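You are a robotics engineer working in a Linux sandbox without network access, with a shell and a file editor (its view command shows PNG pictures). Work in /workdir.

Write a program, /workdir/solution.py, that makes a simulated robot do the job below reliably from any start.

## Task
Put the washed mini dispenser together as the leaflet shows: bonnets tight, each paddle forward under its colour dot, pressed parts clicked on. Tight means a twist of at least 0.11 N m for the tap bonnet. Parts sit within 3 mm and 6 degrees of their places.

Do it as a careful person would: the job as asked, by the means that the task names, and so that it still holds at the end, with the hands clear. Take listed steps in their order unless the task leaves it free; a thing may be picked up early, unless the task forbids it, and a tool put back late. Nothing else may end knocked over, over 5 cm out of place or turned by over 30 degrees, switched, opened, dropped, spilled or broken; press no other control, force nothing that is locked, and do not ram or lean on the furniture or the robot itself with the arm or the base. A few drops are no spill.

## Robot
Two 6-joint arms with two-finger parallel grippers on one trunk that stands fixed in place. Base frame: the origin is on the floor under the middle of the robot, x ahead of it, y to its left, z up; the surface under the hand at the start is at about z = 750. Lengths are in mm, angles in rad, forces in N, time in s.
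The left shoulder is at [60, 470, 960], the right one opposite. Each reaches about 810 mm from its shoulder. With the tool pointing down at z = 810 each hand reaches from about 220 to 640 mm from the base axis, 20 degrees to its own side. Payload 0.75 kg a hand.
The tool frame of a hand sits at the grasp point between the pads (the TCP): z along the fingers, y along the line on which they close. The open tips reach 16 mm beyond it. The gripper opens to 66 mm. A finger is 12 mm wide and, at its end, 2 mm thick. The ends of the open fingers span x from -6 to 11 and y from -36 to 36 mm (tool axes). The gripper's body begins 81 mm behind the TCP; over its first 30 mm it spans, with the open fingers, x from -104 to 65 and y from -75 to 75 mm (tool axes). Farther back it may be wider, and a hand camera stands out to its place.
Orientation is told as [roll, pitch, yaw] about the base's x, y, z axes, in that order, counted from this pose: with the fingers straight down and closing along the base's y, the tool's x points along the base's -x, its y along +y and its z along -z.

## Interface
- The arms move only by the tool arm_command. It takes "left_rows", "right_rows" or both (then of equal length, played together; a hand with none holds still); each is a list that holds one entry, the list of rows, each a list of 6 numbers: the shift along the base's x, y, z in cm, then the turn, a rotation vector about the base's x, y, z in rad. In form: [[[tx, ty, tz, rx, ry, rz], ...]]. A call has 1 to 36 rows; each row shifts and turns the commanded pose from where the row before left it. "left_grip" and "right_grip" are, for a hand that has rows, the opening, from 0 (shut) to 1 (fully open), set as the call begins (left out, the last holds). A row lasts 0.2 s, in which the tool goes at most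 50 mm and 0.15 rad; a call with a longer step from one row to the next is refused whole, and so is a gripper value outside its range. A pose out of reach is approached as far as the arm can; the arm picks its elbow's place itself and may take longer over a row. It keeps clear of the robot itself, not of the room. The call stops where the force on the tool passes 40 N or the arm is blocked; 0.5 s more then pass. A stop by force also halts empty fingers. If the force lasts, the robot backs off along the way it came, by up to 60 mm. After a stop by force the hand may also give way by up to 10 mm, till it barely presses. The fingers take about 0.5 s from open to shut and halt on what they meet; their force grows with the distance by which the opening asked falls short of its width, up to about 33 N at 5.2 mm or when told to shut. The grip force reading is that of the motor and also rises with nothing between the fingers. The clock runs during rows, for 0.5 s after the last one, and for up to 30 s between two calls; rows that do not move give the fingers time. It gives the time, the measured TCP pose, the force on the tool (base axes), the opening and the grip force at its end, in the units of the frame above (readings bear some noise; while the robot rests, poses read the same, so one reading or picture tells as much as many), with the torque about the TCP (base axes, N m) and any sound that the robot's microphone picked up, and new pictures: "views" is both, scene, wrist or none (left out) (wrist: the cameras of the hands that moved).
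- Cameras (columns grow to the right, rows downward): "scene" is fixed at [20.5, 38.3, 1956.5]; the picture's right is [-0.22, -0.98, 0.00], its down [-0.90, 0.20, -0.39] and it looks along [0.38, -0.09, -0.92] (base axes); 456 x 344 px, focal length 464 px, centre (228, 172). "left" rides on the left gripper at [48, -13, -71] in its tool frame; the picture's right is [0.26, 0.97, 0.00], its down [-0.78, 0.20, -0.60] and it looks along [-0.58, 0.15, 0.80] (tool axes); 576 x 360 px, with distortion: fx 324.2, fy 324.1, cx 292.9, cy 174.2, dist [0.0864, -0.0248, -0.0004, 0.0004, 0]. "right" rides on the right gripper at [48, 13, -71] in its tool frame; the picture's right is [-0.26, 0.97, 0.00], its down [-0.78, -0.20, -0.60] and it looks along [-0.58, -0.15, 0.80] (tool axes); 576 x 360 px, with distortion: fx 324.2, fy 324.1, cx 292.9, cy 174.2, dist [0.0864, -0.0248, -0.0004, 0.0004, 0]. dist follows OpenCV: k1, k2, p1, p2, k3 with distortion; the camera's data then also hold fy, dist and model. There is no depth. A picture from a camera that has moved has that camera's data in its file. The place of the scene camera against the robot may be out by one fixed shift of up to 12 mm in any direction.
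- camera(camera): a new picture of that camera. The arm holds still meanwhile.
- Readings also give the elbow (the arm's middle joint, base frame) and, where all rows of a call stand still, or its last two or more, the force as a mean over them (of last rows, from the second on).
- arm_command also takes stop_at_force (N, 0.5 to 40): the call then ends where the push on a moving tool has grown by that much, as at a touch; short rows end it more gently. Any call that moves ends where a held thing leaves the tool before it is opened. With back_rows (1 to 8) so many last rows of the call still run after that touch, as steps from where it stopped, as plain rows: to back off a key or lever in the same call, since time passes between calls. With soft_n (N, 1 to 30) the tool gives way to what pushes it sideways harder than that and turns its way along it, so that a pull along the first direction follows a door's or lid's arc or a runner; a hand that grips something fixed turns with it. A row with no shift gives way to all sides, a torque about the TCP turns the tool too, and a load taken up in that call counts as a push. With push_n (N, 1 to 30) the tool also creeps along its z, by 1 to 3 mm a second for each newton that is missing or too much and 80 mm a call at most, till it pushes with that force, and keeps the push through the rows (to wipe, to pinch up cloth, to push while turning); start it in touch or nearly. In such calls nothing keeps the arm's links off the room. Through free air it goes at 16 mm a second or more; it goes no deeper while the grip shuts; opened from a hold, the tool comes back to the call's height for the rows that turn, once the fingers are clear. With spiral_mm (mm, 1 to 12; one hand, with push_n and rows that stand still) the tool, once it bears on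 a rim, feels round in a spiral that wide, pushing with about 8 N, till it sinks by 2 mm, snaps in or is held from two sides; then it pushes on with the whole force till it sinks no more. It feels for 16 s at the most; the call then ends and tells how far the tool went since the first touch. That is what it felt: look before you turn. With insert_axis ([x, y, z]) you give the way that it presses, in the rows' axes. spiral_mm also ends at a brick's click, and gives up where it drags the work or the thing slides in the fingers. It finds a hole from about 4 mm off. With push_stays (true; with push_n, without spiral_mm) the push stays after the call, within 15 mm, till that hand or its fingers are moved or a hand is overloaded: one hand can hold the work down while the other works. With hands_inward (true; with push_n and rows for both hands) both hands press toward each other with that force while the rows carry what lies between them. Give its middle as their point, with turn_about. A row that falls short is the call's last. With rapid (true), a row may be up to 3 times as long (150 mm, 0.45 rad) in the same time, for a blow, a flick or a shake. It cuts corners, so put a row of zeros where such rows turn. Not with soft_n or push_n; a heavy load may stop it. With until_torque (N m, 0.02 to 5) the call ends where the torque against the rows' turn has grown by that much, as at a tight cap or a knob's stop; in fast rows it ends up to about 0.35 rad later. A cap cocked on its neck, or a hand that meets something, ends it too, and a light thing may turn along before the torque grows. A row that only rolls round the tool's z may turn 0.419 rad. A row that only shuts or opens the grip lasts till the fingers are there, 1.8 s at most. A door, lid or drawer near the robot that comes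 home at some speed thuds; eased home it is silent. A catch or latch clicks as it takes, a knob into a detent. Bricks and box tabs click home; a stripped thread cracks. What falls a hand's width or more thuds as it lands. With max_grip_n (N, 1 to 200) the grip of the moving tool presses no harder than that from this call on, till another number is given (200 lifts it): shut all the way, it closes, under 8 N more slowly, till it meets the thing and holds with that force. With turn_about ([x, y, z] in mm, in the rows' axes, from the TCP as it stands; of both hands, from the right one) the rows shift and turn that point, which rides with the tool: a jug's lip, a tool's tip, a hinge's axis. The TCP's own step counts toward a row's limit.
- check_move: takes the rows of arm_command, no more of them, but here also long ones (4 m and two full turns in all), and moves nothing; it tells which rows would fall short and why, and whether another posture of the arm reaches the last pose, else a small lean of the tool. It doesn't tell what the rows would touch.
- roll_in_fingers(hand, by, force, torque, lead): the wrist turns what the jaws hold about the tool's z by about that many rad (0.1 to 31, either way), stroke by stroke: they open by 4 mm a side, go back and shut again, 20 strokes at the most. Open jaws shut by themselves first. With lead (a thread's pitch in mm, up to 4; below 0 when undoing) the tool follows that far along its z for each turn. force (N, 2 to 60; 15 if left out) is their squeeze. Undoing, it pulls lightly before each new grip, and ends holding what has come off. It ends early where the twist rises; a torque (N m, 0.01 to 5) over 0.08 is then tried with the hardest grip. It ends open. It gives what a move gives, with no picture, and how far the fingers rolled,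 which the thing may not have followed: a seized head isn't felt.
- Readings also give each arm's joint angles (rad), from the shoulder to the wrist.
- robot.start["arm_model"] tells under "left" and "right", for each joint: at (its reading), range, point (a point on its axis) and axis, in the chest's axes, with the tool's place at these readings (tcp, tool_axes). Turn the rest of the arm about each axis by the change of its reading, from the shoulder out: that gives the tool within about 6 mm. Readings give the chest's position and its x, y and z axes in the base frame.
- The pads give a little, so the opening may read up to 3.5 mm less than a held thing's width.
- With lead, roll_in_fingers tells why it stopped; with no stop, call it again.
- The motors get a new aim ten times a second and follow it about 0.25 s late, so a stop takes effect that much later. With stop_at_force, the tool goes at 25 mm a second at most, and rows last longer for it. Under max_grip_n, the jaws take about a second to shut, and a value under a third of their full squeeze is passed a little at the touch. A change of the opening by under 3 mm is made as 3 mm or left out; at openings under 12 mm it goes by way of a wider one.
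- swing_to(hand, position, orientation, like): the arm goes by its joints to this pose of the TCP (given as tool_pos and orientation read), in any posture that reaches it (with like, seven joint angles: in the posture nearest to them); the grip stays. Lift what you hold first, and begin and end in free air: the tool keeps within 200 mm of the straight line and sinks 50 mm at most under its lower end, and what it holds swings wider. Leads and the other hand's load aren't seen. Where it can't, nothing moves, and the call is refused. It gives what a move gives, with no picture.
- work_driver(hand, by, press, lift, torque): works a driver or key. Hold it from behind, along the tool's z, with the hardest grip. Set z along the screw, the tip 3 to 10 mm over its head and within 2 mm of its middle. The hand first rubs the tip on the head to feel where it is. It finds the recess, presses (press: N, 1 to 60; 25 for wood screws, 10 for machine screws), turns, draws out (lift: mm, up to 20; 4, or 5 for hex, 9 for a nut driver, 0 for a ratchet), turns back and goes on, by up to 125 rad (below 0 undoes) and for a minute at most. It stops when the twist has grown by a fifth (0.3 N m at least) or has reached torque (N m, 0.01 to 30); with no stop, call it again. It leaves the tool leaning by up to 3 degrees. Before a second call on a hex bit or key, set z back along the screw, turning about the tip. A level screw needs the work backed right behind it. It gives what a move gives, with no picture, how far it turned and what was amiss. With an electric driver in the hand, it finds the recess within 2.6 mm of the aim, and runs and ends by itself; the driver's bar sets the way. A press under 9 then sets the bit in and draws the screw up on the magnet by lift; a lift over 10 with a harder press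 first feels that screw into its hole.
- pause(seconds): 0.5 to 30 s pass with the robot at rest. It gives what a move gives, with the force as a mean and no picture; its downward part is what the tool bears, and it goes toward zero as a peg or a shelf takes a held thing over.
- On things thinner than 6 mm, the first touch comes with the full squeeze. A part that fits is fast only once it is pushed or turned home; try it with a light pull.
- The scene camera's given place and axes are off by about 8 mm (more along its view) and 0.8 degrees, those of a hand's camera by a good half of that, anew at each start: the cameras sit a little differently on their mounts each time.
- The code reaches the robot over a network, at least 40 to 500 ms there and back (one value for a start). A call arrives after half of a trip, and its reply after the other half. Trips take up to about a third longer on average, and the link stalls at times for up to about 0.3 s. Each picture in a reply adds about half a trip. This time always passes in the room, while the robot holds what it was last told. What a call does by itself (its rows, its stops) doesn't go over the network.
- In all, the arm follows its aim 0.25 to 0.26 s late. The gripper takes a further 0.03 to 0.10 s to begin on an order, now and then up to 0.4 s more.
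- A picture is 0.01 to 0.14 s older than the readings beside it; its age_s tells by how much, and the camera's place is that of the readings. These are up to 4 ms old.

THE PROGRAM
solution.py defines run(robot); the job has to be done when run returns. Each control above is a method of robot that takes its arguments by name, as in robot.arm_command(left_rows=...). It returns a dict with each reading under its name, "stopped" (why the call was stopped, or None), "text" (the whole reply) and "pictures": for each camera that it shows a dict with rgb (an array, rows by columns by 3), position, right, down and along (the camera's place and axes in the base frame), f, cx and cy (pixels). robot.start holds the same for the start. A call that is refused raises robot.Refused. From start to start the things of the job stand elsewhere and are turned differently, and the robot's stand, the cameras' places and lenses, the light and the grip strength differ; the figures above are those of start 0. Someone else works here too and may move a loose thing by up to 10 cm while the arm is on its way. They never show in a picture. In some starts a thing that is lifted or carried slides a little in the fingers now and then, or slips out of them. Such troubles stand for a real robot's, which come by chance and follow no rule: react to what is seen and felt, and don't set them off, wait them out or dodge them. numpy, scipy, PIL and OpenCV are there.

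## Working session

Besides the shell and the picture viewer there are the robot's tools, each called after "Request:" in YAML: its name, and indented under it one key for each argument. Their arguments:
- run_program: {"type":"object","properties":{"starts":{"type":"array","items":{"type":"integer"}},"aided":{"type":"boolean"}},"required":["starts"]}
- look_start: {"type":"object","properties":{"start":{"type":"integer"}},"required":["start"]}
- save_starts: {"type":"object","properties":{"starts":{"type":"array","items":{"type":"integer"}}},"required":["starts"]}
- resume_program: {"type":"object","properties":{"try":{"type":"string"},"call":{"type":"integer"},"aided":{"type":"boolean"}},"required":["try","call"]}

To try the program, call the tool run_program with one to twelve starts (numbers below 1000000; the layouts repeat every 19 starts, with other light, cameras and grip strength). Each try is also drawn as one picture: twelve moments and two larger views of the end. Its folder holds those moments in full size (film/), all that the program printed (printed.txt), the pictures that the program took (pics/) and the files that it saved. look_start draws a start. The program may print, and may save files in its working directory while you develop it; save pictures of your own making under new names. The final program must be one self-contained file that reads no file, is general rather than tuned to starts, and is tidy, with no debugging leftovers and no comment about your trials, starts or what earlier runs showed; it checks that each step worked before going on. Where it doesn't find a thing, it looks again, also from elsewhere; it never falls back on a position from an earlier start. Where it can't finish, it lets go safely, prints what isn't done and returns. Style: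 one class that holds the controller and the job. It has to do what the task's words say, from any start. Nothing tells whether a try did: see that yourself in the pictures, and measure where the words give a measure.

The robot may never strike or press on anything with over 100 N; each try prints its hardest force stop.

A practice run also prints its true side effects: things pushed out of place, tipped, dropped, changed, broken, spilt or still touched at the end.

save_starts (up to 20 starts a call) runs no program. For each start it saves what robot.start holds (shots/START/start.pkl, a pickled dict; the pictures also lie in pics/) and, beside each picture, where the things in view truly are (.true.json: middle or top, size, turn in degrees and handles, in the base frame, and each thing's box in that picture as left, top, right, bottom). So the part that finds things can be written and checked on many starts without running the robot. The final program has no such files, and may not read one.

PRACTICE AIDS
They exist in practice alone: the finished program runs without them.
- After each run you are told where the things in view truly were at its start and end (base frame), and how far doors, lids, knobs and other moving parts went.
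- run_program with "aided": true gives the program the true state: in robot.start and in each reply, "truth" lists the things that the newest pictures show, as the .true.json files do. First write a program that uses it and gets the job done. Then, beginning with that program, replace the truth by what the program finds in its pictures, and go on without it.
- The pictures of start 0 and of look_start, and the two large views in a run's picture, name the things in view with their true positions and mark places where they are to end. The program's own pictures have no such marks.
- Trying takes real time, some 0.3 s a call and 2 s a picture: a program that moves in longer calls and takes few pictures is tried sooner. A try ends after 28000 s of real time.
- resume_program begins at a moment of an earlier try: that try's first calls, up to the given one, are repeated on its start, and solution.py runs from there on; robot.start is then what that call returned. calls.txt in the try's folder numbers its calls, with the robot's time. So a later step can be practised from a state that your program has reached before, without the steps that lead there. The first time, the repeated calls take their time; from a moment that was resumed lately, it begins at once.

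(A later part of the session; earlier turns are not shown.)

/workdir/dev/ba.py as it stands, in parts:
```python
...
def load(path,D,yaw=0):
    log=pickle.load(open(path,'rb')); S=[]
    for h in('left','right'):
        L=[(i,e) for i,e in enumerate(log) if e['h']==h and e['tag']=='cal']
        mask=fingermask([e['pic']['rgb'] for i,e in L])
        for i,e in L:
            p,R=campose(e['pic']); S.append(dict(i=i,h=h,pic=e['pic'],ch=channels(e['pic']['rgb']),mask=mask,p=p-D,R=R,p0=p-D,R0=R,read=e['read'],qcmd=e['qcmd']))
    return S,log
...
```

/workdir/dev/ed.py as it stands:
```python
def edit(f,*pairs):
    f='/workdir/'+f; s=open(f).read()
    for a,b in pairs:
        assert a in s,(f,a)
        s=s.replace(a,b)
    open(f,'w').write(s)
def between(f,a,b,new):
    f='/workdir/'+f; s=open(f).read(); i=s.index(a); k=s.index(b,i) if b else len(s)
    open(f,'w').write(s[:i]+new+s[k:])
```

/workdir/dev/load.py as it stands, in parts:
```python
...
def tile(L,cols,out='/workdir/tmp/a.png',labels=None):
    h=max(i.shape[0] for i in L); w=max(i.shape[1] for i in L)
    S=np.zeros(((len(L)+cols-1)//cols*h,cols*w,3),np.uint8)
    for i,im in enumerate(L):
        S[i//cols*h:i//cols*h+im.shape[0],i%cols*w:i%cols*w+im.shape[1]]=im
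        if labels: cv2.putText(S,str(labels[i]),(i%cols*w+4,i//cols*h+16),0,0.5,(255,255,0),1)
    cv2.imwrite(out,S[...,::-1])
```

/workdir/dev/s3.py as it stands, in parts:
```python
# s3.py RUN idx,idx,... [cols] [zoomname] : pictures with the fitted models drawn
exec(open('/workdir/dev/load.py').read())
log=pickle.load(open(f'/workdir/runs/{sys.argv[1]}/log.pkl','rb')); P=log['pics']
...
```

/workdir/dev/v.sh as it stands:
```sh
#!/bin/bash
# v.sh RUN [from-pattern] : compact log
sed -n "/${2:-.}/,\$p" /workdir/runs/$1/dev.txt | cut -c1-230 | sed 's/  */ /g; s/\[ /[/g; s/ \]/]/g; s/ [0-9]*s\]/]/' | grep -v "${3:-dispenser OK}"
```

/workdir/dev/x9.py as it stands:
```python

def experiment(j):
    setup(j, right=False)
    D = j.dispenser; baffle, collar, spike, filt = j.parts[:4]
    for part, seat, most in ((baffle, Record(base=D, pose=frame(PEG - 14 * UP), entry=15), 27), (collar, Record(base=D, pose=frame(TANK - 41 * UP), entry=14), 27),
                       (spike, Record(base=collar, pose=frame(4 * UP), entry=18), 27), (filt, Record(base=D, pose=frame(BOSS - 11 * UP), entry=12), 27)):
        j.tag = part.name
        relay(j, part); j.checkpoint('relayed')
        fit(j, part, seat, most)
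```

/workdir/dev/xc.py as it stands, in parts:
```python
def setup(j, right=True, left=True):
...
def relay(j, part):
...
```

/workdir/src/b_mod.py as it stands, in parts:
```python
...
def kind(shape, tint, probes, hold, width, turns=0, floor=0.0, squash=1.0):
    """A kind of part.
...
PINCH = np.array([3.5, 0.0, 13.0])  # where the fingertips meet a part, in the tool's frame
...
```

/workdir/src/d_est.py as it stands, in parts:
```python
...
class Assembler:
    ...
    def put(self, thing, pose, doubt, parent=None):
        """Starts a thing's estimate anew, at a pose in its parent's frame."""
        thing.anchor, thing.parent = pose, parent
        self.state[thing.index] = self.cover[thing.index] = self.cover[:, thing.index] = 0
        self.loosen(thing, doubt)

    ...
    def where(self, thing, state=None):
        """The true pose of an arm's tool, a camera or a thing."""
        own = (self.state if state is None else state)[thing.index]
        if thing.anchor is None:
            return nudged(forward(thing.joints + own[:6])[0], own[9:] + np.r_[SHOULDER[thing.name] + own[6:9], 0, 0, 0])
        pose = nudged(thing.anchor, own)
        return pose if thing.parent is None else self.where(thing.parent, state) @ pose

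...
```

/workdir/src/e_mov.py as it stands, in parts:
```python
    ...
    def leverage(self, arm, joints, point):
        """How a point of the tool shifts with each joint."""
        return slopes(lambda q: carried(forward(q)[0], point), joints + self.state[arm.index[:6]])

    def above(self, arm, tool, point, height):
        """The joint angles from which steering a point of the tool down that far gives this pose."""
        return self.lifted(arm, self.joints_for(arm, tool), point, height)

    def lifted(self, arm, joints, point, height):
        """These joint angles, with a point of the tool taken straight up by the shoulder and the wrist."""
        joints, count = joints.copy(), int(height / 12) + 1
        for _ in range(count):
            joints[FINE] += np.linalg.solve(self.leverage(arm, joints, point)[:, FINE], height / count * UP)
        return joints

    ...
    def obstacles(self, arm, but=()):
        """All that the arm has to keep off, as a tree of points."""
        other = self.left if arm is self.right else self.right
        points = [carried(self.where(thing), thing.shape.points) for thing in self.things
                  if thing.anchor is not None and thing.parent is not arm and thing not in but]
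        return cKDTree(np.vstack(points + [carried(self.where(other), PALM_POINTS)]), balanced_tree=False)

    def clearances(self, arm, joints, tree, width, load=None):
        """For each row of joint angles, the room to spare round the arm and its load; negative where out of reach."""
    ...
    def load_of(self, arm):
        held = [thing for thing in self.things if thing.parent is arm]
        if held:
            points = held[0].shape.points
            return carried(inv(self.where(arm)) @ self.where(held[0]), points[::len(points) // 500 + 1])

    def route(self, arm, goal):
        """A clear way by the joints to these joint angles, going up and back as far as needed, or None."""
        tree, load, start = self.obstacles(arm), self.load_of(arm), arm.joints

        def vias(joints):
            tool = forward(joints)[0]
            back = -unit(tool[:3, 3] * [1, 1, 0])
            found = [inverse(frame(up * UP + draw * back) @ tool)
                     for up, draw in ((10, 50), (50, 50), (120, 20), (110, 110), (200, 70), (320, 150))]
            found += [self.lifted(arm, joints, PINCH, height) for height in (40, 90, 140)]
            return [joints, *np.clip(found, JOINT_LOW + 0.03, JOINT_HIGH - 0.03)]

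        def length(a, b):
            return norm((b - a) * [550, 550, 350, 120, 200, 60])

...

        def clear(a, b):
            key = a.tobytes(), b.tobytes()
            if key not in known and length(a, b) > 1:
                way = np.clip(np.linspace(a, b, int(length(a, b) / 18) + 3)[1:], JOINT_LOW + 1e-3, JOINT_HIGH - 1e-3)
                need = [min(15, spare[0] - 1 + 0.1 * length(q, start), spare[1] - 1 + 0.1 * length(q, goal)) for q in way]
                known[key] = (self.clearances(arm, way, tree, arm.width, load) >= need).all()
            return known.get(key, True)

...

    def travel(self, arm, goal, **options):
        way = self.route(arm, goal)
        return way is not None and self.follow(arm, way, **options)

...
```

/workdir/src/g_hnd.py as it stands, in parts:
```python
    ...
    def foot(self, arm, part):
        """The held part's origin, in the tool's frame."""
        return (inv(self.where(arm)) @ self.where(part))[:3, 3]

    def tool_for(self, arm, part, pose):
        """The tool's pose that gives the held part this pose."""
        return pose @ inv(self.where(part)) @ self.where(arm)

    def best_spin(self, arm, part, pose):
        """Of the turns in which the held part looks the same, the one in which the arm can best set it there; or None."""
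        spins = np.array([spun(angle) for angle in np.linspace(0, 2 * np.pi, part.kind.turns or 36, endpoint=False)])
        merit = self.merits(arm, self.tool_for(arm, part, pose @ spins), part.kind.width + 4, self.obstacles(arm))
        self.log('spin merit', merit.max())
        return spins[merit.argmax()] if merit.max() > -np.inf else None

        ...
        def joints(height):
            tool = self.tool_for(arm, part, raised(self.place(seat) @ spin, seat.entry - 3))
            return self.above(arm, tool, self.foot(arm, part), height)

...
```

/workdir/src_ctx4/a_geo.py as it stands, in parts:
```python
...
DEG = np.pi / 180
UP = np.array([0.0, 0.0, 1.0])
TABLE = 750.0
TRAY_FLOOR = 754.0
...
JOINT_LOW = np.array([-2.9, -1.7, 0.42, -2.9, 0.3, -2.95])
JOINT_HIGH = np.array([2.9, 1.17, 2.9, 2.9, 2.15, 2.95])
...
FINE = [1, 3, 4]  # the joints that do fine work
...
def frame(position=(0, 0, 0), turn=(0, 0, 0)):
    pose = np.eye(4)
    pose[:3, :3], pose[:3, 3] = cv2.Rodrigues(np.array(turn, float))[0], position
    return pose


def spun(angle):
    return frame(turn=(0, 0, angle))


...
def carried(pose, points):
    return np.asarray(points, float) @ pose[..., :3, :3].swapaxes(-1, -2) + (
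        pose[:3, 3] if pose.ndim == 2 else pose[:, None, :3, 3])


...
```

Request:
run_program:
  starts: [0,3]
  aided: true

```text
start 0: the program ran to its end; ended at 197 s after 80 calls; force stops 0; side effects: mini seat is still touched; picture: runs/020_start0/film.png
truly, at the start (base frame, mm): mini dispenser middle [501.0, -90.0, 870.0], turned -90.0 degrees; bottle collar middle [400.0, 160.0, 778.0], turned -90.0 degrees; tap plunger middle [343.0, -273.0, 780.0], turned -90.0 degrees; tap spring middle [343.0, -323.0, 763.0], turned -90.0 degrees; tap plunger middle [405.0, -273.0, 780.0], turned -90.0 degrees; tap spring middle [405.0, -323.0, 763.0], turned -90.0 degrees; drip pan middle [563.0, -385.0, 766.0], turned -90.0 degrees; drip grille middle [477.0, -385.0, 769.0], turned -90.0 degrees; tank baffle middle [534.0, 372.0, 770.0], turned 73.0 degrees; bottle spike middle [395.0, 295.0, 773.0], turned -90.0 degrees; air filter middle [505.0, 285.0, 764.0], turned -90.0 degrees; tap bonnet middle [343.0, -379.0, 767.0], turned -90.0 degrees; red paddle middle [375.0, -437.0, 764.0], turned -90.0 degrees; tap bonnet middle [405.0, -379.0, 767.0], turned -90.0 degrees; blue paddle middle [375.0, -497.0, 764.0], turned -90.0 degrees; parts tray middle [455.0, 205.0, 756.0], turned -90.0 degrees
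truly, at the end (base frame, mm): mini dispenser middle [500.0, -90.0, 870.0], turned -90.0 degrees; bottle collar middle [400.0, 160.0, 811.0], turned -90.0 degrees; tap plunger middle [343.0, -273.0, 780.0], turned -90.0 degrees; tap plunger middle [405.0, -273.0, 780.0], turned -90.0 degrees; tap spring middle [405.0, -323.0, 763.0], turned -90.0 degrees; drip pan middle [563.0, -385.0, 766.0], turned -90.0 degrees; drip grille middle [477.0, -385.0, 769.0], turned -90.0 degrees; tank baffle middle [541.0, -90.0, 918.0], turned 36.0 degrees; bottle spike middle [395.0, 295.0, 773.0], turned -90.0 degrees; air filter middle [505.0, 285.0, 764.0], turned -90.0 degrees; tap bonnet middle [343.0, -379.0, 767.0], turned -90.0 degrees; red paddle middle [375.0, -437.0, 764.0], turned -90.0 degrees; tap bonnet middle [405.0, -379.0, 767.0], turned -90.0 degrees; blue paddle middle [375.0, -497.0, 764.0], turned -90.0 degrees; parts tray middle [455.0, 205.0, 756.0], turned -90.0 degrees; parts tray middle [455.0, -385.0, 756.0], turned -90.0 degrees
truly, parts that move: red hot water paddle turns from 0 (shut) to 20 (open) degrees: -0 at the start, -0 to -0 on the way, -0 at the end; blue cold water paddle turns from 0 (shut) to 20 (open) degrees: -0 at the start, -0 to -0 on the way, -0 at the end
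Traceback (most recent call last):
  File "solution.py", line 1216, in run
    experiment(j)
    ~~~~~~~~~~^^^
  File "solution.py", line 1264, in experiment
    relay(j, part); j.checkpoint('relayed')
    ~~~~~^^^^^^^^^
  File "solution.py", line 1242, in relay
    j.log('set down', j.set_down(L, part, spot), j.true(part.name)); assert part.parent is None
                                                                            ^^^^^^^^^^^^^^^^^^^
AssertionError
calls 80 pics 24 real 238

start 3: the program ran to its end; ended at 98 s after 37 calls; force stops 0; side effects: mini baffle is still touched; picture: runs/020_start3/film.png
truly, at the start (base frame, mm): mini dispenser middle [466.0, -3.0, 870.0], turned -94.0 degrees; bottle collar middle [350.0, 260.0, 778.0], turned -90.0 degrees; tap plunger middle [293.0, -173.0, 780.0], turned -90.0 degrees; tap spring middle [293.0, -223.0, 763.0], turned -90.0 degrees; tap plunger middle [355.0, -173.0, 780.0], turned -90.0 degrees; tap spring middle [355.0, -223.0, 763.0], turned -90.0 degrees; drip pan middle [513.0, -285.0, 766.0], turned -90.0 degrees; drip grille middle [427.0, -285.0, 769.0], turned -90.0 degrees; tank baffle middle [510.0, 465.0, 770.0], turned 167.0 degrees; bottle spike middle [345.0, 395.0, 773.0], turned -90.0 degrees; air filter middle [401.0, 386.0, 764.0], turned -128.0 degrees; tap bonnet middle [293.0, -279.0, 767.0], turned -90.0 degrees; red paddle middle [325.0, -337.0, 764.0], turned -90.0 degrees; tap bonnet middle [355.0, -279.0, 767.0], turned -90.0 degrees; blue paddle middle [325.0, -397.0, 764.0], turned -90.0 degrees; parts tray middle [405.0, -285.0, 756.0], turned -90.0 degrees
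truly, at the end (base frame, mm): mini dispenser middle [466.0, -3.0, 870.0], turned -94.0 degrees; bottle collar middle [350.0, 260.0, 778.0], turned -90.0 degrees; tap plunger middle [293.0, -173.0, 780.0], turned -90.0 degrees; tap plunger middle [355.0, -173.0, 780.0], turned -90.0 degrees; drip pan middle [513.0, -285.0, 766.0], turned -90.0 degrees; drip grille middle [427.0, -285.0, 769.0], turned -90.0 degrees; tank baffle middle [509.0, 466.0, 803.0], turned 167.0 degrees; bottle spike middle [345.0, 395.0, 773.0], turned -90.0 degrees; air filter middle [401.0, 386.0, 764.0], turned -128.0 degrees; tap bonnet middle [293.0, -279.0, 767.0], turned -90.0 degrees; red paddle middle [325.0, -337.0, 764.0], turned -90.0 degrees; tap bonnet middle [355.0, -279.0, 767.0], turned -90.0 degrees; blue paddle middle [325.0, -397.0, 764.0], turned -90.0 degrees; parts tray middle [405.0, 305.0, 756.0], turned -90.0 degrees; red hot water paddle middle [754.0, 451.0, 950.0], turned to -0.0 degrees (shut 0.0, open 20.0); drip tray grille middle [782.0, 402.0, 778.0], turned -92.0 degrees
truly, parts that move: blue cold water paddle turns from 0 (shut) to 20 (open) degrees: -0 at the start, -0 to -0 on the way, -0 at the end; red hot water paddle turns from 0 (shut) to 20 (open) degrees: -0 at the start, -0 to -0 on the way, -0 at the end
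Traceback (most recent call last):
  File "solution.py", line 1216, in run
    experiment(j)
    ~~~~~~~~~~^^^
  File "solution.py", line 1264, in experiment
    relay(j, part); j.checkpoint('relayed')
    ~~~~~^^^^^^^^^
  File "solution.py", line 1242, in relay
    j.log('set down', j.set_down(L, part, spot), j.true(part.name)); assert part.parent is None
                                                                            ^^^^^^^^^^^^^^^^^^^
AssertionError
calls 37 pics 17 real 95
```

```bash
cd /workdir && dev/v.sh 020_start0 . zzz; dev/v.sh 020_start3 surveyed
```

```text
[0] pic 0 right fingers OK share 0.99 n 216 surprise 1.1 step [0.7 2.98 -0.97 0.28 0.17 -0.14]
[0] pic 1 left fingers OK share 1.00 n 223 surprise 2.1 step [0.33 -4.45 -6.06 -0.05 -0.08 0.41]
[1] park True
[3] pic 2 right dispenser OK share 0.99 n 120 surprise 0.9 step [1.22 -1.38 1.9 0.2 0.5 0.23]
[3] find True [507.99 -110.73 750.]
[5] pic 3 right dispenser OK share 0.99 n 195 surprise 1.4 step [2.3 -2.18 1.33 1.06 0.32 -0.01]
[7] pic 4 right dispenser OK share 1.00 n 185 surprise 1.9 step [1.59 0.87 -0.57 0.02 0.07 0.03]
[9] pic 5 right dispenser OK share 0.99 n 171 surprise 1.2 step [0.48 -0.63 0.01 0.18 0.04 0.11]
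[11] pic 6 right dispenser OK share 0.99 n 186 surprise 1.3 step [-0.41 0.69 -0.25 -0.12 -0.07 -0.11]
[14] pic 7 left dispenser OK share 1.00 n 142 surprise 2.5 step [-1.6 -7.09 -10.44 -0.9 1.74 0.36]
[16] pic 8 left dispenser OK share 1.00 n 156 surprise 1.9 step [2.98 -2.3 -0.78 0.64 0.54 0.26]
[18] pic 9 left dispenser OK share 1.00 n 145 surprise 0.6 step [0.55 -0.37 0.02 0.03 0.02 -0.01]
[18] left cal 3
[20] pic 10 left collar OK share 0.93 n 516 surprise 0.3 step [0.02 0.17 -0.3 -0.19 0.42 0.28]
[20] pic 10 left filter OK share 0.95 n 66 surprise 0.6 step [-0.63 0.04 -0.71 -0.66 0.43 0.3]
[22] pic 11 left filter OK share 0.98 n 48 surprise 0.5 step [-0.16 -0.22 -0.14 -0.07 0.18 0.16]
[22] pic 11 left spike OK share 0.89 n 94 surprise 0.3 step [-0.01 0.06 -0.07 -0.4 0.33 0.25]
[26] pic 13 left filter OK share 0.95 n 63 surprise 0.6 step [0.09 -0.5 -0.16 -0.01 -0.03 -0.01]
[26] pic 13 left baffle OK share 0.82 n 177 surprise 2.0 step [0.03 -0.66 0.92 -2.03 -2.48 -1.83]
[26] survey True
[26] baffle [36.01 460.85 2.07]
[26] collar [-98.53 250.64 4.15]
[26] spike [-102.68 385.72 4.08]
[26] filter [7.57 375.19 4.56]
[26] CHECKPOINT surveyed 26
[26] left plan 5.481401803938748 [-0.21 0.67 1.48 0.01 0.97 0.06] 0.0
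[29] pic 14 left baffle OK share 0.80 n 239 surprise 2.1 step [0.02 -1.13 0.84 0. 0.18 0.11]
[32] at grasp [0.28 -0.15 -0.73 -0.3 0.65 -0.15]
[33] width 16.8 32.9
[35] pic 15 left baffle OK share 0.79 n 195 surprise 1.1 step [-0.17 0.72 0.79 0.52 -0.14 -0.08]
[35] take True
[35] spin merit 3.1639777538697866
[37] set F [-5.2 10.6 1.8] w 16.6 q3 1.01 lag [-3. 20. -0. 0. -4. 3.] part [-0.47 1.28 2.43 0.33 0.24 0.2] Tz 0.05 <[327.0, -14.0, 773.0] yaw 17.0 tilt 2 z [754.0, 792.0]> 
[38] set F [-2.6 6.2 7.2] w 16.6 q3 1.01 lag [0. 32. -1. -0. 0. -0.] part [0.24 -0.36 -1.22 -0.09 0.06 0.13] Tz 0.03 <[328.0, -16.0, 769.0] yaw 17.0 tilt 2 z [749.0, 788.0]> 
[42] pic 16 left dispenser NO None
[42] pic 16 left baffle OK share 0.84 n 236 surprise 1.0 step [-1.34 -2.8 0.11 -0.03 0.2 0.3]
[42] set down True <[326.0, -14.0, 767.0] yaw 17.0 tilt 0 z [750.0, 785.0]>
[43] CHECKPOINT relayed 43
[43] plan 0.3849305615808276 [0.64 0.85 0.66 0.08 1.41 -0.1] 15.000000000000018
[45] pic 17 right baffle OK share 0.79 n 245 surprise 1.1 step [-0.12 0.18 0.87 -0.24 -0.11 -0.15]
[48] at grasp [0.11 0.22 -0.15 0.08 -0.09 -0.05]
[49] width 16.6 33.1
[51] pic 18 right baffle OK share 0.79 n 205 surprise 0.6 step [-0.03 -0.24 0.41 -0.15 0.01 -0.37]
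[51] take True
[51] spin merit 0.19697499695765225
[53] pic 19 right dispenser OK share 1.00 n 79 surprise 1.2 step [-0.37 0.73 0.41 -0.14 0. -0.02]
[53] pic 19 right baffle OK share 0.73 n 204 surprise 0.3 step [0. -0. -0.06 -0.05 0.06 -0.]
[53] seen F [3. 2.8 3.8] w 16.6 q3 0.59 lag [0. 25. -7. 5. 9. -4.] part [-0.33 -1.25 38.19 1.2 -1.88 -0.18] Tz 0.01 <[540.0, -92.0, 958.0] yaw 36.0 tilt 2 z [939.0, 977.0]> 
[56] pic 20 right dispenser NO None
[56] pic 20 right baffle OK share 0.78 n 205 surprise 0.2 step [0. 0.04 -0.01 0.07 0. 0.02]
[56] seen F [3.2 2.7 2.3] w 16.6 q3 0.56 lag [-0. 17. 6. 0. -2. 0.] part [0.5 0.53 18.49 0.28 -0.29 -0.14] Tz -0.01 <[542.0, -90.0, 937.0] yaw 36.0 tilt 0 z [920.0, 955.0]> 
[59] settled F [-10.4 -6.3 -4.7] w 16.6 q3 0.55 lag [-0. 10. -2. -1. -1. 0.] part [0.11 0.48 14.56 0.02 0.12 -0.13] Tz -0.02 <[541.0, -90.0, 934.0] yaw 36.0 tilt 1 z [916.0, 952.0]> 
[59] bring True
[59] CHECKPOINT over 59
[60] lower 7 0 F [3.1 1.5 4.2] w 16.6 q3 0.56 lag [0. 27. -9. 0. 7. 0.] part [-0.23 0.21 6.89 -0.11 0.67 39.87] Tz -0.01 <[541.0, -90.0, 926.0] yaw 36.0 tilt 1 z [908.0, 945.0]> 
[61] lower 7 2 F [-9. -6.9 2.1] w 16.6 q3 0.56 lag [0. 31. -5. -0. 2. -0.] part [-0.38 0.08 -0.7 -0.27 1.16 39.86] Tz -0.02 <[541.0, -90.0, 919.0] yaw 36.0 tilt 0 z [901.0, 937.0]> 
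[62] lower 6 4 F [13.3 9.4 16.1] w 16.6 q3 0.58 lag [-0. 41. -11. -0. 15. -0.] part [0.01 0.37 -1.25 -0.18 0.88 39.85] Tz -0.01 <[541.0, -90.0, 919.0] yaw 36.0 tilt 0 z [901.0, 936.0]> 
[63] lower 5 7 F [1.4 0.9 13.5] w 16.6 q3 0.60 lag [0. 51. -11. -0. 16. 2.] part [0.03 0.35 -1.01 -0.12 0.59 39.95] Tz -0.02 <[541.0, -90.0, 919.0] yaw 36.0 tilt 0 z [901.0, 936.0]> 
[64] lower 4 11 F [-5.6 -4.1 14.5] w 16.6 q3 0.60 lag [-0. 56. 6. 1. 11. -0.] part [0.53 0.43 -0.64 -0.1 0.35 39.94] Tz 0.0 <[541.0, -90.0, 919.0] yaw 36.0 tilt 0 z [901.0, 936.0]> 
[65] lower 3 15 F [-2.7 -1.8 16.4] w 16.6 q3 0.63 lag [-0. 74. -7. -0. 27. -0.] part [0.12 0.1 -0.82 -0.03 0.12 39.93] Tz 0.0 <[541.0, -90.0, 919.0] yaw 36.0 tilt 0 z [901.0, 936.0]> 
[66] >> heard: snap
[66] lower 3 19 F [-5.6 -4.6 18.3] w 16.6 q3 0.64 lag [0. 78. 8. 1. 18. -0.] part [0.54 -0.18 -2.03 -0.09 -0.08 39.91] Tz 0.06 <[541.0, -90.0, 918.0] yaw 36.0 tilt 0 z [900.0, 935.0]> 
[70] pic 21 right dispenser OK share 1.00 n 91 surprise 1.8 step [0.64 0.79 0.47 -0.17 0. -0.03]
[70] pic 21 right baffle OK share 0.83 n 256 surprise 1.0 step [0.08 0.27 0.46 1.96 -0.2 -0.05]
[70] release True [0.4 0.26 -1.59 -0.34 1.99 39.92] <[541.0, -90.0, 918.0] yaw 36.0 tilt 0 z [900.0, 935.0]> <[500.0, -90.0, 870.0] yaw -90.0 tilt 0 z [750.0, 989.0]>
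[70] CHECKPOINT on baffle 70
[70] left plan 7.221067028486482 [-0.75 0.63 1.61 0.01 0.89 0.05] 0.0
[73] pic 22 left collar OK share 0.92 n 219 surprise 0.7 step [-0.19 0.33 0.16 -0.18 -0.07 -0.03]
[77] at grasp [0.39 -0.02 0.85 -0.12 -0.2 -0.1]
[78] width 18.7 33.1
[80] pic 23 left collar OK share 0.91 n 65 surprise 0.6 step [-0.14 0.34 0.4 -0.26 0.42 -0.32]
[80] take True
[80] spin merit 3.1606172854457997
[80] set down False <[400.0, 160.0, 811.0] yaw -90.0 tilt 1 z [785.0, 837.0]>
[80] Traceback (most recent call last):
 File "solution.py", line 1216, in run
 experiment(j)
 ~~~~~~~~~~^^^
 File "solution.py", line 1264, in experiment
 relay(j, part); j.checkpoint('relayed')
 ~~~~~^^^^^^^^^
 File "solution.py", line 1242, in relay
 j.log('set down', j.set_down(L, part, spot), j.true(part.name)); assert part.parent is None
 ^^^^^^^^^^^^^^^^^^^
AssertionError

[28] CHECKPOINT surveyed 28
[28] left plan 6.180468166200397 [-0.01 0.6 1.62 0. 0.95 -0.03] 0.0
[31] pic 15 left baffle OK share 0.85 n 231 surprise 1.9 step [-0.81 0.24 1.22 0.15 0.03 -0.01]
[34] at grasp [0.26 -0.61 -0.12 -0.34 0.15 0.42]
[35] width 16.7 33.4
[37] pic 16 left baffle OK share 0.77 n 199 surprise 1.3 step [0.52 0.03 0.43 0.74 0.74 0.19]
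[37] take True
[37] spin merit 3.8990185224439964
[37] set down False <[509.0, 466.0, 803.0] yaw 167.0 tilt 1 z [784.0, 821.0]>
[37] Traceback (most recent call last):
 File "solution.py", line 1216, in run
 experiment(j)
 ~~~~~~~~~~^^^
 File "solution.py", line 1264, in experiment
 relay(j, part); j.checkpoint('relayed')
 ~~~~~^^^^^^^^^
 File "solution.py", line 1242, in relay
 j.log('set down', j.set_down(L, part, spot), j.true(part.name)); assert part.parent is None
 ^^^^^^^^^^^^^^^^^^^
AssertionError
```

```bash
cd /workdir && cat > dev/dry.py <<'E'
# kinematic dry run: perfect arm, perfect sight
exec(open('/workdir/dev/load.py').read())
import json
NAMES={'tank baffle':'baffle','bottle collar':'collar','bottle spike':'spike','air filter':'filter','drip pan':'pan','drip grille':'grille','tap plunger':'plunger','tap spring':'spring','tap bonnet':'bonnet','red paddle':'red paddle','blue paddle':'blue paddle'}
NOMINAL=[('pan',(62,-295)),('grille',(-24,-295)),('plunger',(-158,-183)),('plunger',(-96,-183)),('spring',(-158,-233)),('spring',(-96,-233)),('bonnet',(-158,-289)),('bonnet',(-96,-289)),('red paddle',(-106,-347)),('blue paddle',(-106,-407)),('collar',(-100,250)),('baffle',(40,240)),('spike',(-105,385)),('filter',(5,375))]
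class Fake:
    Refused=Exception
    def __init__(s,n): s.start=pickle.load(open(f'/workdir/shots/{n}/start.pkl','rb'))
class Dry(Assembler):
    verbose=False
    def __init__(s,n,shift=(0,0)):
        super().__init__(Fake(n)); s.calls=0; s.rows=0; s.reply=dict(s.reply); s.seen={}
        T=[]
        for f in glob.glob(f'/workdir/shots/{n}/pics/*.true.json'):
            t=json.load(open(f)); t=t if isinstance(t,list) else t['things']
            T+=[u for u in t if not any(u['name']==v['name'] and norm(np.subtract(u['centre'],v['centre']))<5 for v in T)]
        d=[t for t in T if t['name']=='mini dispenser'][0]; sh=np.r_[shift,0]
        s.D=frame(np.r_[d['centre'][:2],TABLE]+sh)@spun((d['yaw']+90)*DEG)
        for p in s.parts:
            c=[t for t in T if NAMES.get(t['name'])==p.name]
            if c:
                t=c[0]; T.remove(t); pose=frame(np.r_[t['centre'][:2],TRAY_FLOOR+p.kind.floor]+sh)@spun((t['yaw']+90)*DEG)
                if 'paddle' in p.name: pose=pose@frame((19.5,0,0))
            else:
                for nm,xy in NOMINAL:
                    pose=frame(s.D[:3,3]+[*xy,4+p.kind.floor])
                    if nm==p.name and all(norm(pose[:2,3]-q[:2,3])>25 for q in s.seen.values()): break
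            s.seen[p.number]=pose
    def log(s,*a):
        if s.verbose: print('   ',*a)
    def state_of(s,*a): pass
    def true(s,*a): return ''
    def checkpoint(s,*a): pass
    def take_view(s,arm): return Record(arm=arm,tint=np.zeros((2,2,2)),smooth=np.arange(12.).reshape(2,2,3))
    def snap(s,arm,grip=None):
        if grip is not None: arm.width=grip
        s.calls+=1; return s.take_view(arm)
    def observe(s,view,thing,*a,**k): return True
    def review(s,view,things): return []
    def spot_dispenser(s,view): s.put(s.dispenser,s.D,np.ones(6)); return True
    def search(s,view,part): s.put(part,s.seen[part.number],np.ones(6)); return True
    def adapt(s,*a): pass
    def send(s,arm,steps,grip=None,**o):
        s.calls+=1; s.rows+=len(steps); s.reply['heard']=None
        if grip is not None:
            near=[p for p in s.parts if p.anchor is not None and norm(carried(s.where(p),p.kind.hold)-carried(s.where(arm),PINCH))<9]
            arm.width=max(grip,near[0].kind.width-1 if near else 0)
        return True
    def follow(s,arm,path,force=None,**o):
        r=super().follow(arm,path,force,**o); arm.joints=np.array(path[-1]); return r
    def steer(s,arm,point,place,force=None,**o):
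        for _ in range(3):
            q=arm.joints.copy(); q[FINE]+=np.linalg.solve(s.leverage(arm,q,point)[:,FINE],place-carried(s.where(arm),point)); arm.joints=q
        s.calls+=1; s.rows+=6
        if force is not None and force[2]<-15: s.reply['heard']='snap'
        return True
E
cat > dev/d1.py <<'E'
exec(open('/workdir/dev/dry.py').read()); exec(open('/workdir/dev/xc.py').read())
j=Dry(int(sys.argv[1])); j.verbose=True
setup(j,right=False)
part=j.parts[int(sys.argv[2])]; L=j.left
try: relay(j,part)
except AssertionError:
    D = j.where(j.dispenser); pose = D @ frame((-172, np.clip(-D[1, 3], -40, 75), 0)); spin=j.best_spin(L,part,pose)
    goal=j.above(L,j.tool_for(L,part,pose@spin),j.foot(L,part),20); tree=j.obstacles(L); load=j.load_of(L)
    print(L.joints,goal,j.clearances(L,np.array([L.joints,goal]),tree,L.width,load))
    for h in (20,40,90,140): print(h,j.lifted(L,goal,PINCH,h),j.clearances(L,j.lifted(L,goal,PINCH,h)[None],tree,L.width,load))
E
python3 dev/d1.py 3 0 | tail -8; python3 dev/d1.py 0 1 | tail -8
```

```text
    spin merit 3.6221820197776506
    set down False 
    spin merit 3.6221820197776506
[-0.01  0.5   1.64 -0.    0.98 -0.05] [-1.1   0.73  1.28  0.    1.12  0.54] [20.    3.86]
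20 [-1.1   0.69  1.28 -0.    1.15  0.54] [3.24]
40 [-1.1   0.65  1.28 -0.    1.17  0.54] [10.44]
90 [-1.1   0.56  1.28 -0.    1.22  0.54] [20.]
140 [-1.1   0.46  1.28  0.    1.24  0.54] [20.]
    spin merit 3.1410252115569395
    set down False 
    spin merit 3.1410252115569395
[-0.74  0.55  1.59 -0.    0.98  0.05] [-1.06  0.91  0.99  0.    1.24 -0.02] [20.  14.8]
20 [-1.06  0.87  0.99 -0.    1.27 -0.02] [14.91]
40 [-1.06  0.83  0.99 -0.    1.29 -0.02] [13.61]
90 [-1.06  0.74  0.99  0.    1.34 -0.02] [1.24]
140 [-1.06  0.65  0.99  0.    1.37 -0.02] [20.]
```

```bash
cd /workdir && python3 - <<'E'
exec(open('dev/ed.py').read())
between('src/e_mov.py','        def clear(a, b):','    def travel(','''        def cost(a, b):
            key = a.tobytes(), b.tobytes()
            if key not in known and length(a, b) > 1:
                way = np.clip(np.linspace(a, b, int(length(a, b) / 18) + 3)[1:], JOINT_LOW + 1e-3, JOINT_HIGH - 1e-3)
                need = np.array([min(15, spare[0] - 1 + 0.1 * length(q, start), spare[1] - 1 + 0.1 * length(q, goal)) for q in way])
                room = self.clearances(arm, way, tree, arm.width, load)
                clear = (room >= np.minimum(need - 3, 0.3 * need)).all()
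                known[key] = length(a, b) + 40 * max(0, (need - room).max()) if clear else np.inf
            return known.get(key, 0)

        best, least = None, np.inf
        ways = [[start, out, back, goal] for out, back in product(vias(start), vias(goal))]
        for way in sorted(ways, key=lambda w: sum(map(length, w, w[1:]))):
            if sum(map(length, way, way[1:])) >= least:
                break
            ends = cost(*way[:2]) + cost(*way[2:])
            if ends < least and ends + cost(*way[1:3]) < least:
                best, least = [b for a, b in zip(way, way[1:]) if length(a, b) > 1] or [goal], ends + cost(*way[1:3])
        self.log('route', least, spare)
        return best

''')
edit('src/e_mov.py',('''"""A clear way by the joints to these joint angles, going up and back as far as needed, or None."""''','''"""A short and clear way by the joints to these joint angles, going up and back as far as needed, or None."""'''))
edit('dev/x9.py',('PEG - 14 * UP), entry=15','PEG - 14.5 * UP), entry=15'))
E
cat > dev/d1.py <<'E'
exec(open('/workdir/dev/dry.py').read()); exec(open('/workdir/dev/xc.py').read()); exec(open('/workdir/dev/x9.py').read())
j=Dry(int(sys.argv[1])); j.verbose=True; t=time.time()
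experiment(j); print(j.calls,time.time()-t)
E
python3 dev/d1.py 3 | grep -v "route\|width\|at grasp"; python3 dev/d1.py 0 | grep -v "width\|at grasp" | tail -50
```

```text
    park True
    find True [466.  -3. 750.]
    left cal 3
    survey True
    baffle [ 11.25 469.93   3.  ]
    collar [-134.06  254.27    4.  ]
    spike [-148.47  388.59    4.  ]
    filter [-91.98 383.52   4.  ]
    left plan 6.101257425041228 [-0.01  0.58  1.64  0.    0.92 -0.05] 0.0
    take True
    spin merit 3.6221820197776506
    set down True 
    plan -5.399773985817868 [ 0.82  0.9   0.57 -0.04  1.31  0.11] 21.0
    take True
    spin merit -3.7649524701022488
    bring True
    release True [ 0.27  0.29 -0.    0.    0.   50.  ]  
    left plan 6.91379765102567 [-0.63  0.39  2.06  0.    0.7  -0.1 ] 0.0
    take True
    spin merit 3.622182019777649
    set down False 
    spin merit 0.631050514138506
    route 796.8193566169681 [19.47 13.37]
    bring True
    release True [ 0.33  0.26 -0.    0.    0.   40.  ]  
    left plan 7.108984078890572 [-0.74  0.63  1.59 -0.    0.92  0.05] 0.0
    route 994.2438585896472 [11.67 20.  ]
    route 704.7240221110198 [20. 20.]
    take True
    spin merit 3.1410252115569395
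    route 576.6304932296948 [20.  14.8]
    set down True 
    route 1036.0652630378618 [14.39 20.  ]
    plan 3.655432438131338 [ 0.65  0.62  1.01  0.07  1.06 -0.16] 26.000000000000025
    route 939.3410466679445 [20.   16.67]
    take True
    spin merit 3.3063920547873282
    route 893.4704306216729 [15.89 19.22]
    bring True
    release True [ 0.19  0.15 -0.    0.    0.   40.  ]  
    left plan 6.720137870180341 [-0.48  0.41  1.97 -0.    0.76  0.04] 0.0
    route 797.7377775299484 [14.97 20.  ]
    route 514.6358474532996 [20. 20.]
    take True
    spin merit 3.1130026160128836
    route 634.7843042856273 [20.   14.76]
    set down True 
    route 1012.9447454662085 [14.44 20.  ]
    plan -0.013427840829808968 [ 0.66  0.56  1.1   0.02  0.96 -0.04] 29.99999999999999
    route 1010.447165525228 [20. 20.]
    take True
    spin merit 0.24132725575358913
    route 618.671226629958 [20. 20.]
    bring True
    release True [ 0.43  0.34 -0.01  0.    0.   -0.  ]  
    left plan 7.427554472546727 [-0.39  0.61  1.63 -0.03  0.76  0.16] 8.000000000000027
    route 753.5991738416398 [20. 20.]
    route 615.9269935801202 [20. 20.]
    take True
    spin merit 3.9831506296562376
    route 557.8051645110481 [20.   14.77]
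    set down True 
    route 941.9028689207126 [14.97 20.  ]
    plan 3.9454633450554955 [ 0.51  0.5   1.16  0.01  0.83 -0.02] 36.99999999999999
    route 1111.2849316687223 [20. 20.]
    take True
    spin merit 3.9770645222267738
    route 805.3875995497895 [20. 20.]
    bring True
    release True [ 0.2   0.11 -0.    0.    0.   30.  ]  
188 19.499004364013672Traceback (most recent call last):
  File "/workdir/dev/d1.py", line 3, in <module>
    experiment(j); print(j.calls,time.time()-t)
    ~~~~~~~~~~^^^
  File "<string>", line 8, in experiment
  File "<string>", line 23, in relay
AssertionError
```

```bash
cd /workdir && cat > dev/t12.py <<'E'
exec(open('/workdir/dev/dry.py').read())
L=[]
for n in range(19):
    j=Dry(n); p=j.robot.start['pictures']['scene']
    X,Y=np.meshgrid(np.arange(20,-340,-2.),np.arange(330,-330,-2.),indexing='ij')
    P=carried(j.D,np.c_[X.ravel(),Y.ravel(),0*X.ravel()])-p['position']
    u=(P@p['right'])/(P@p['along'])*p['f']+p['cx']; v=(P@p['down'])/(P@p['along'])*p['f']+p['cy']
    im=cv2.remap(p['rgb'],u.reshape(X.shape).astype(np.float32),v.reshape(X.shape).astype(np.float32),cv2.INTER_CUBIC).astype(np.float32)
    im=np.clip(im/np.percentile(im,99)*255,0,255).astype(np.uint8)
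    for x in (-125,-200,-250): im[(20-x)//2,::4]=(255,0,0)
    for y in (-100,100): im[::4,(330-y)//2]=(255,0,0)
    L.append(im)
tile(L,5,labels=list(range(19)))
E
python3 dev/t12.py
```

```text
(no output)
```

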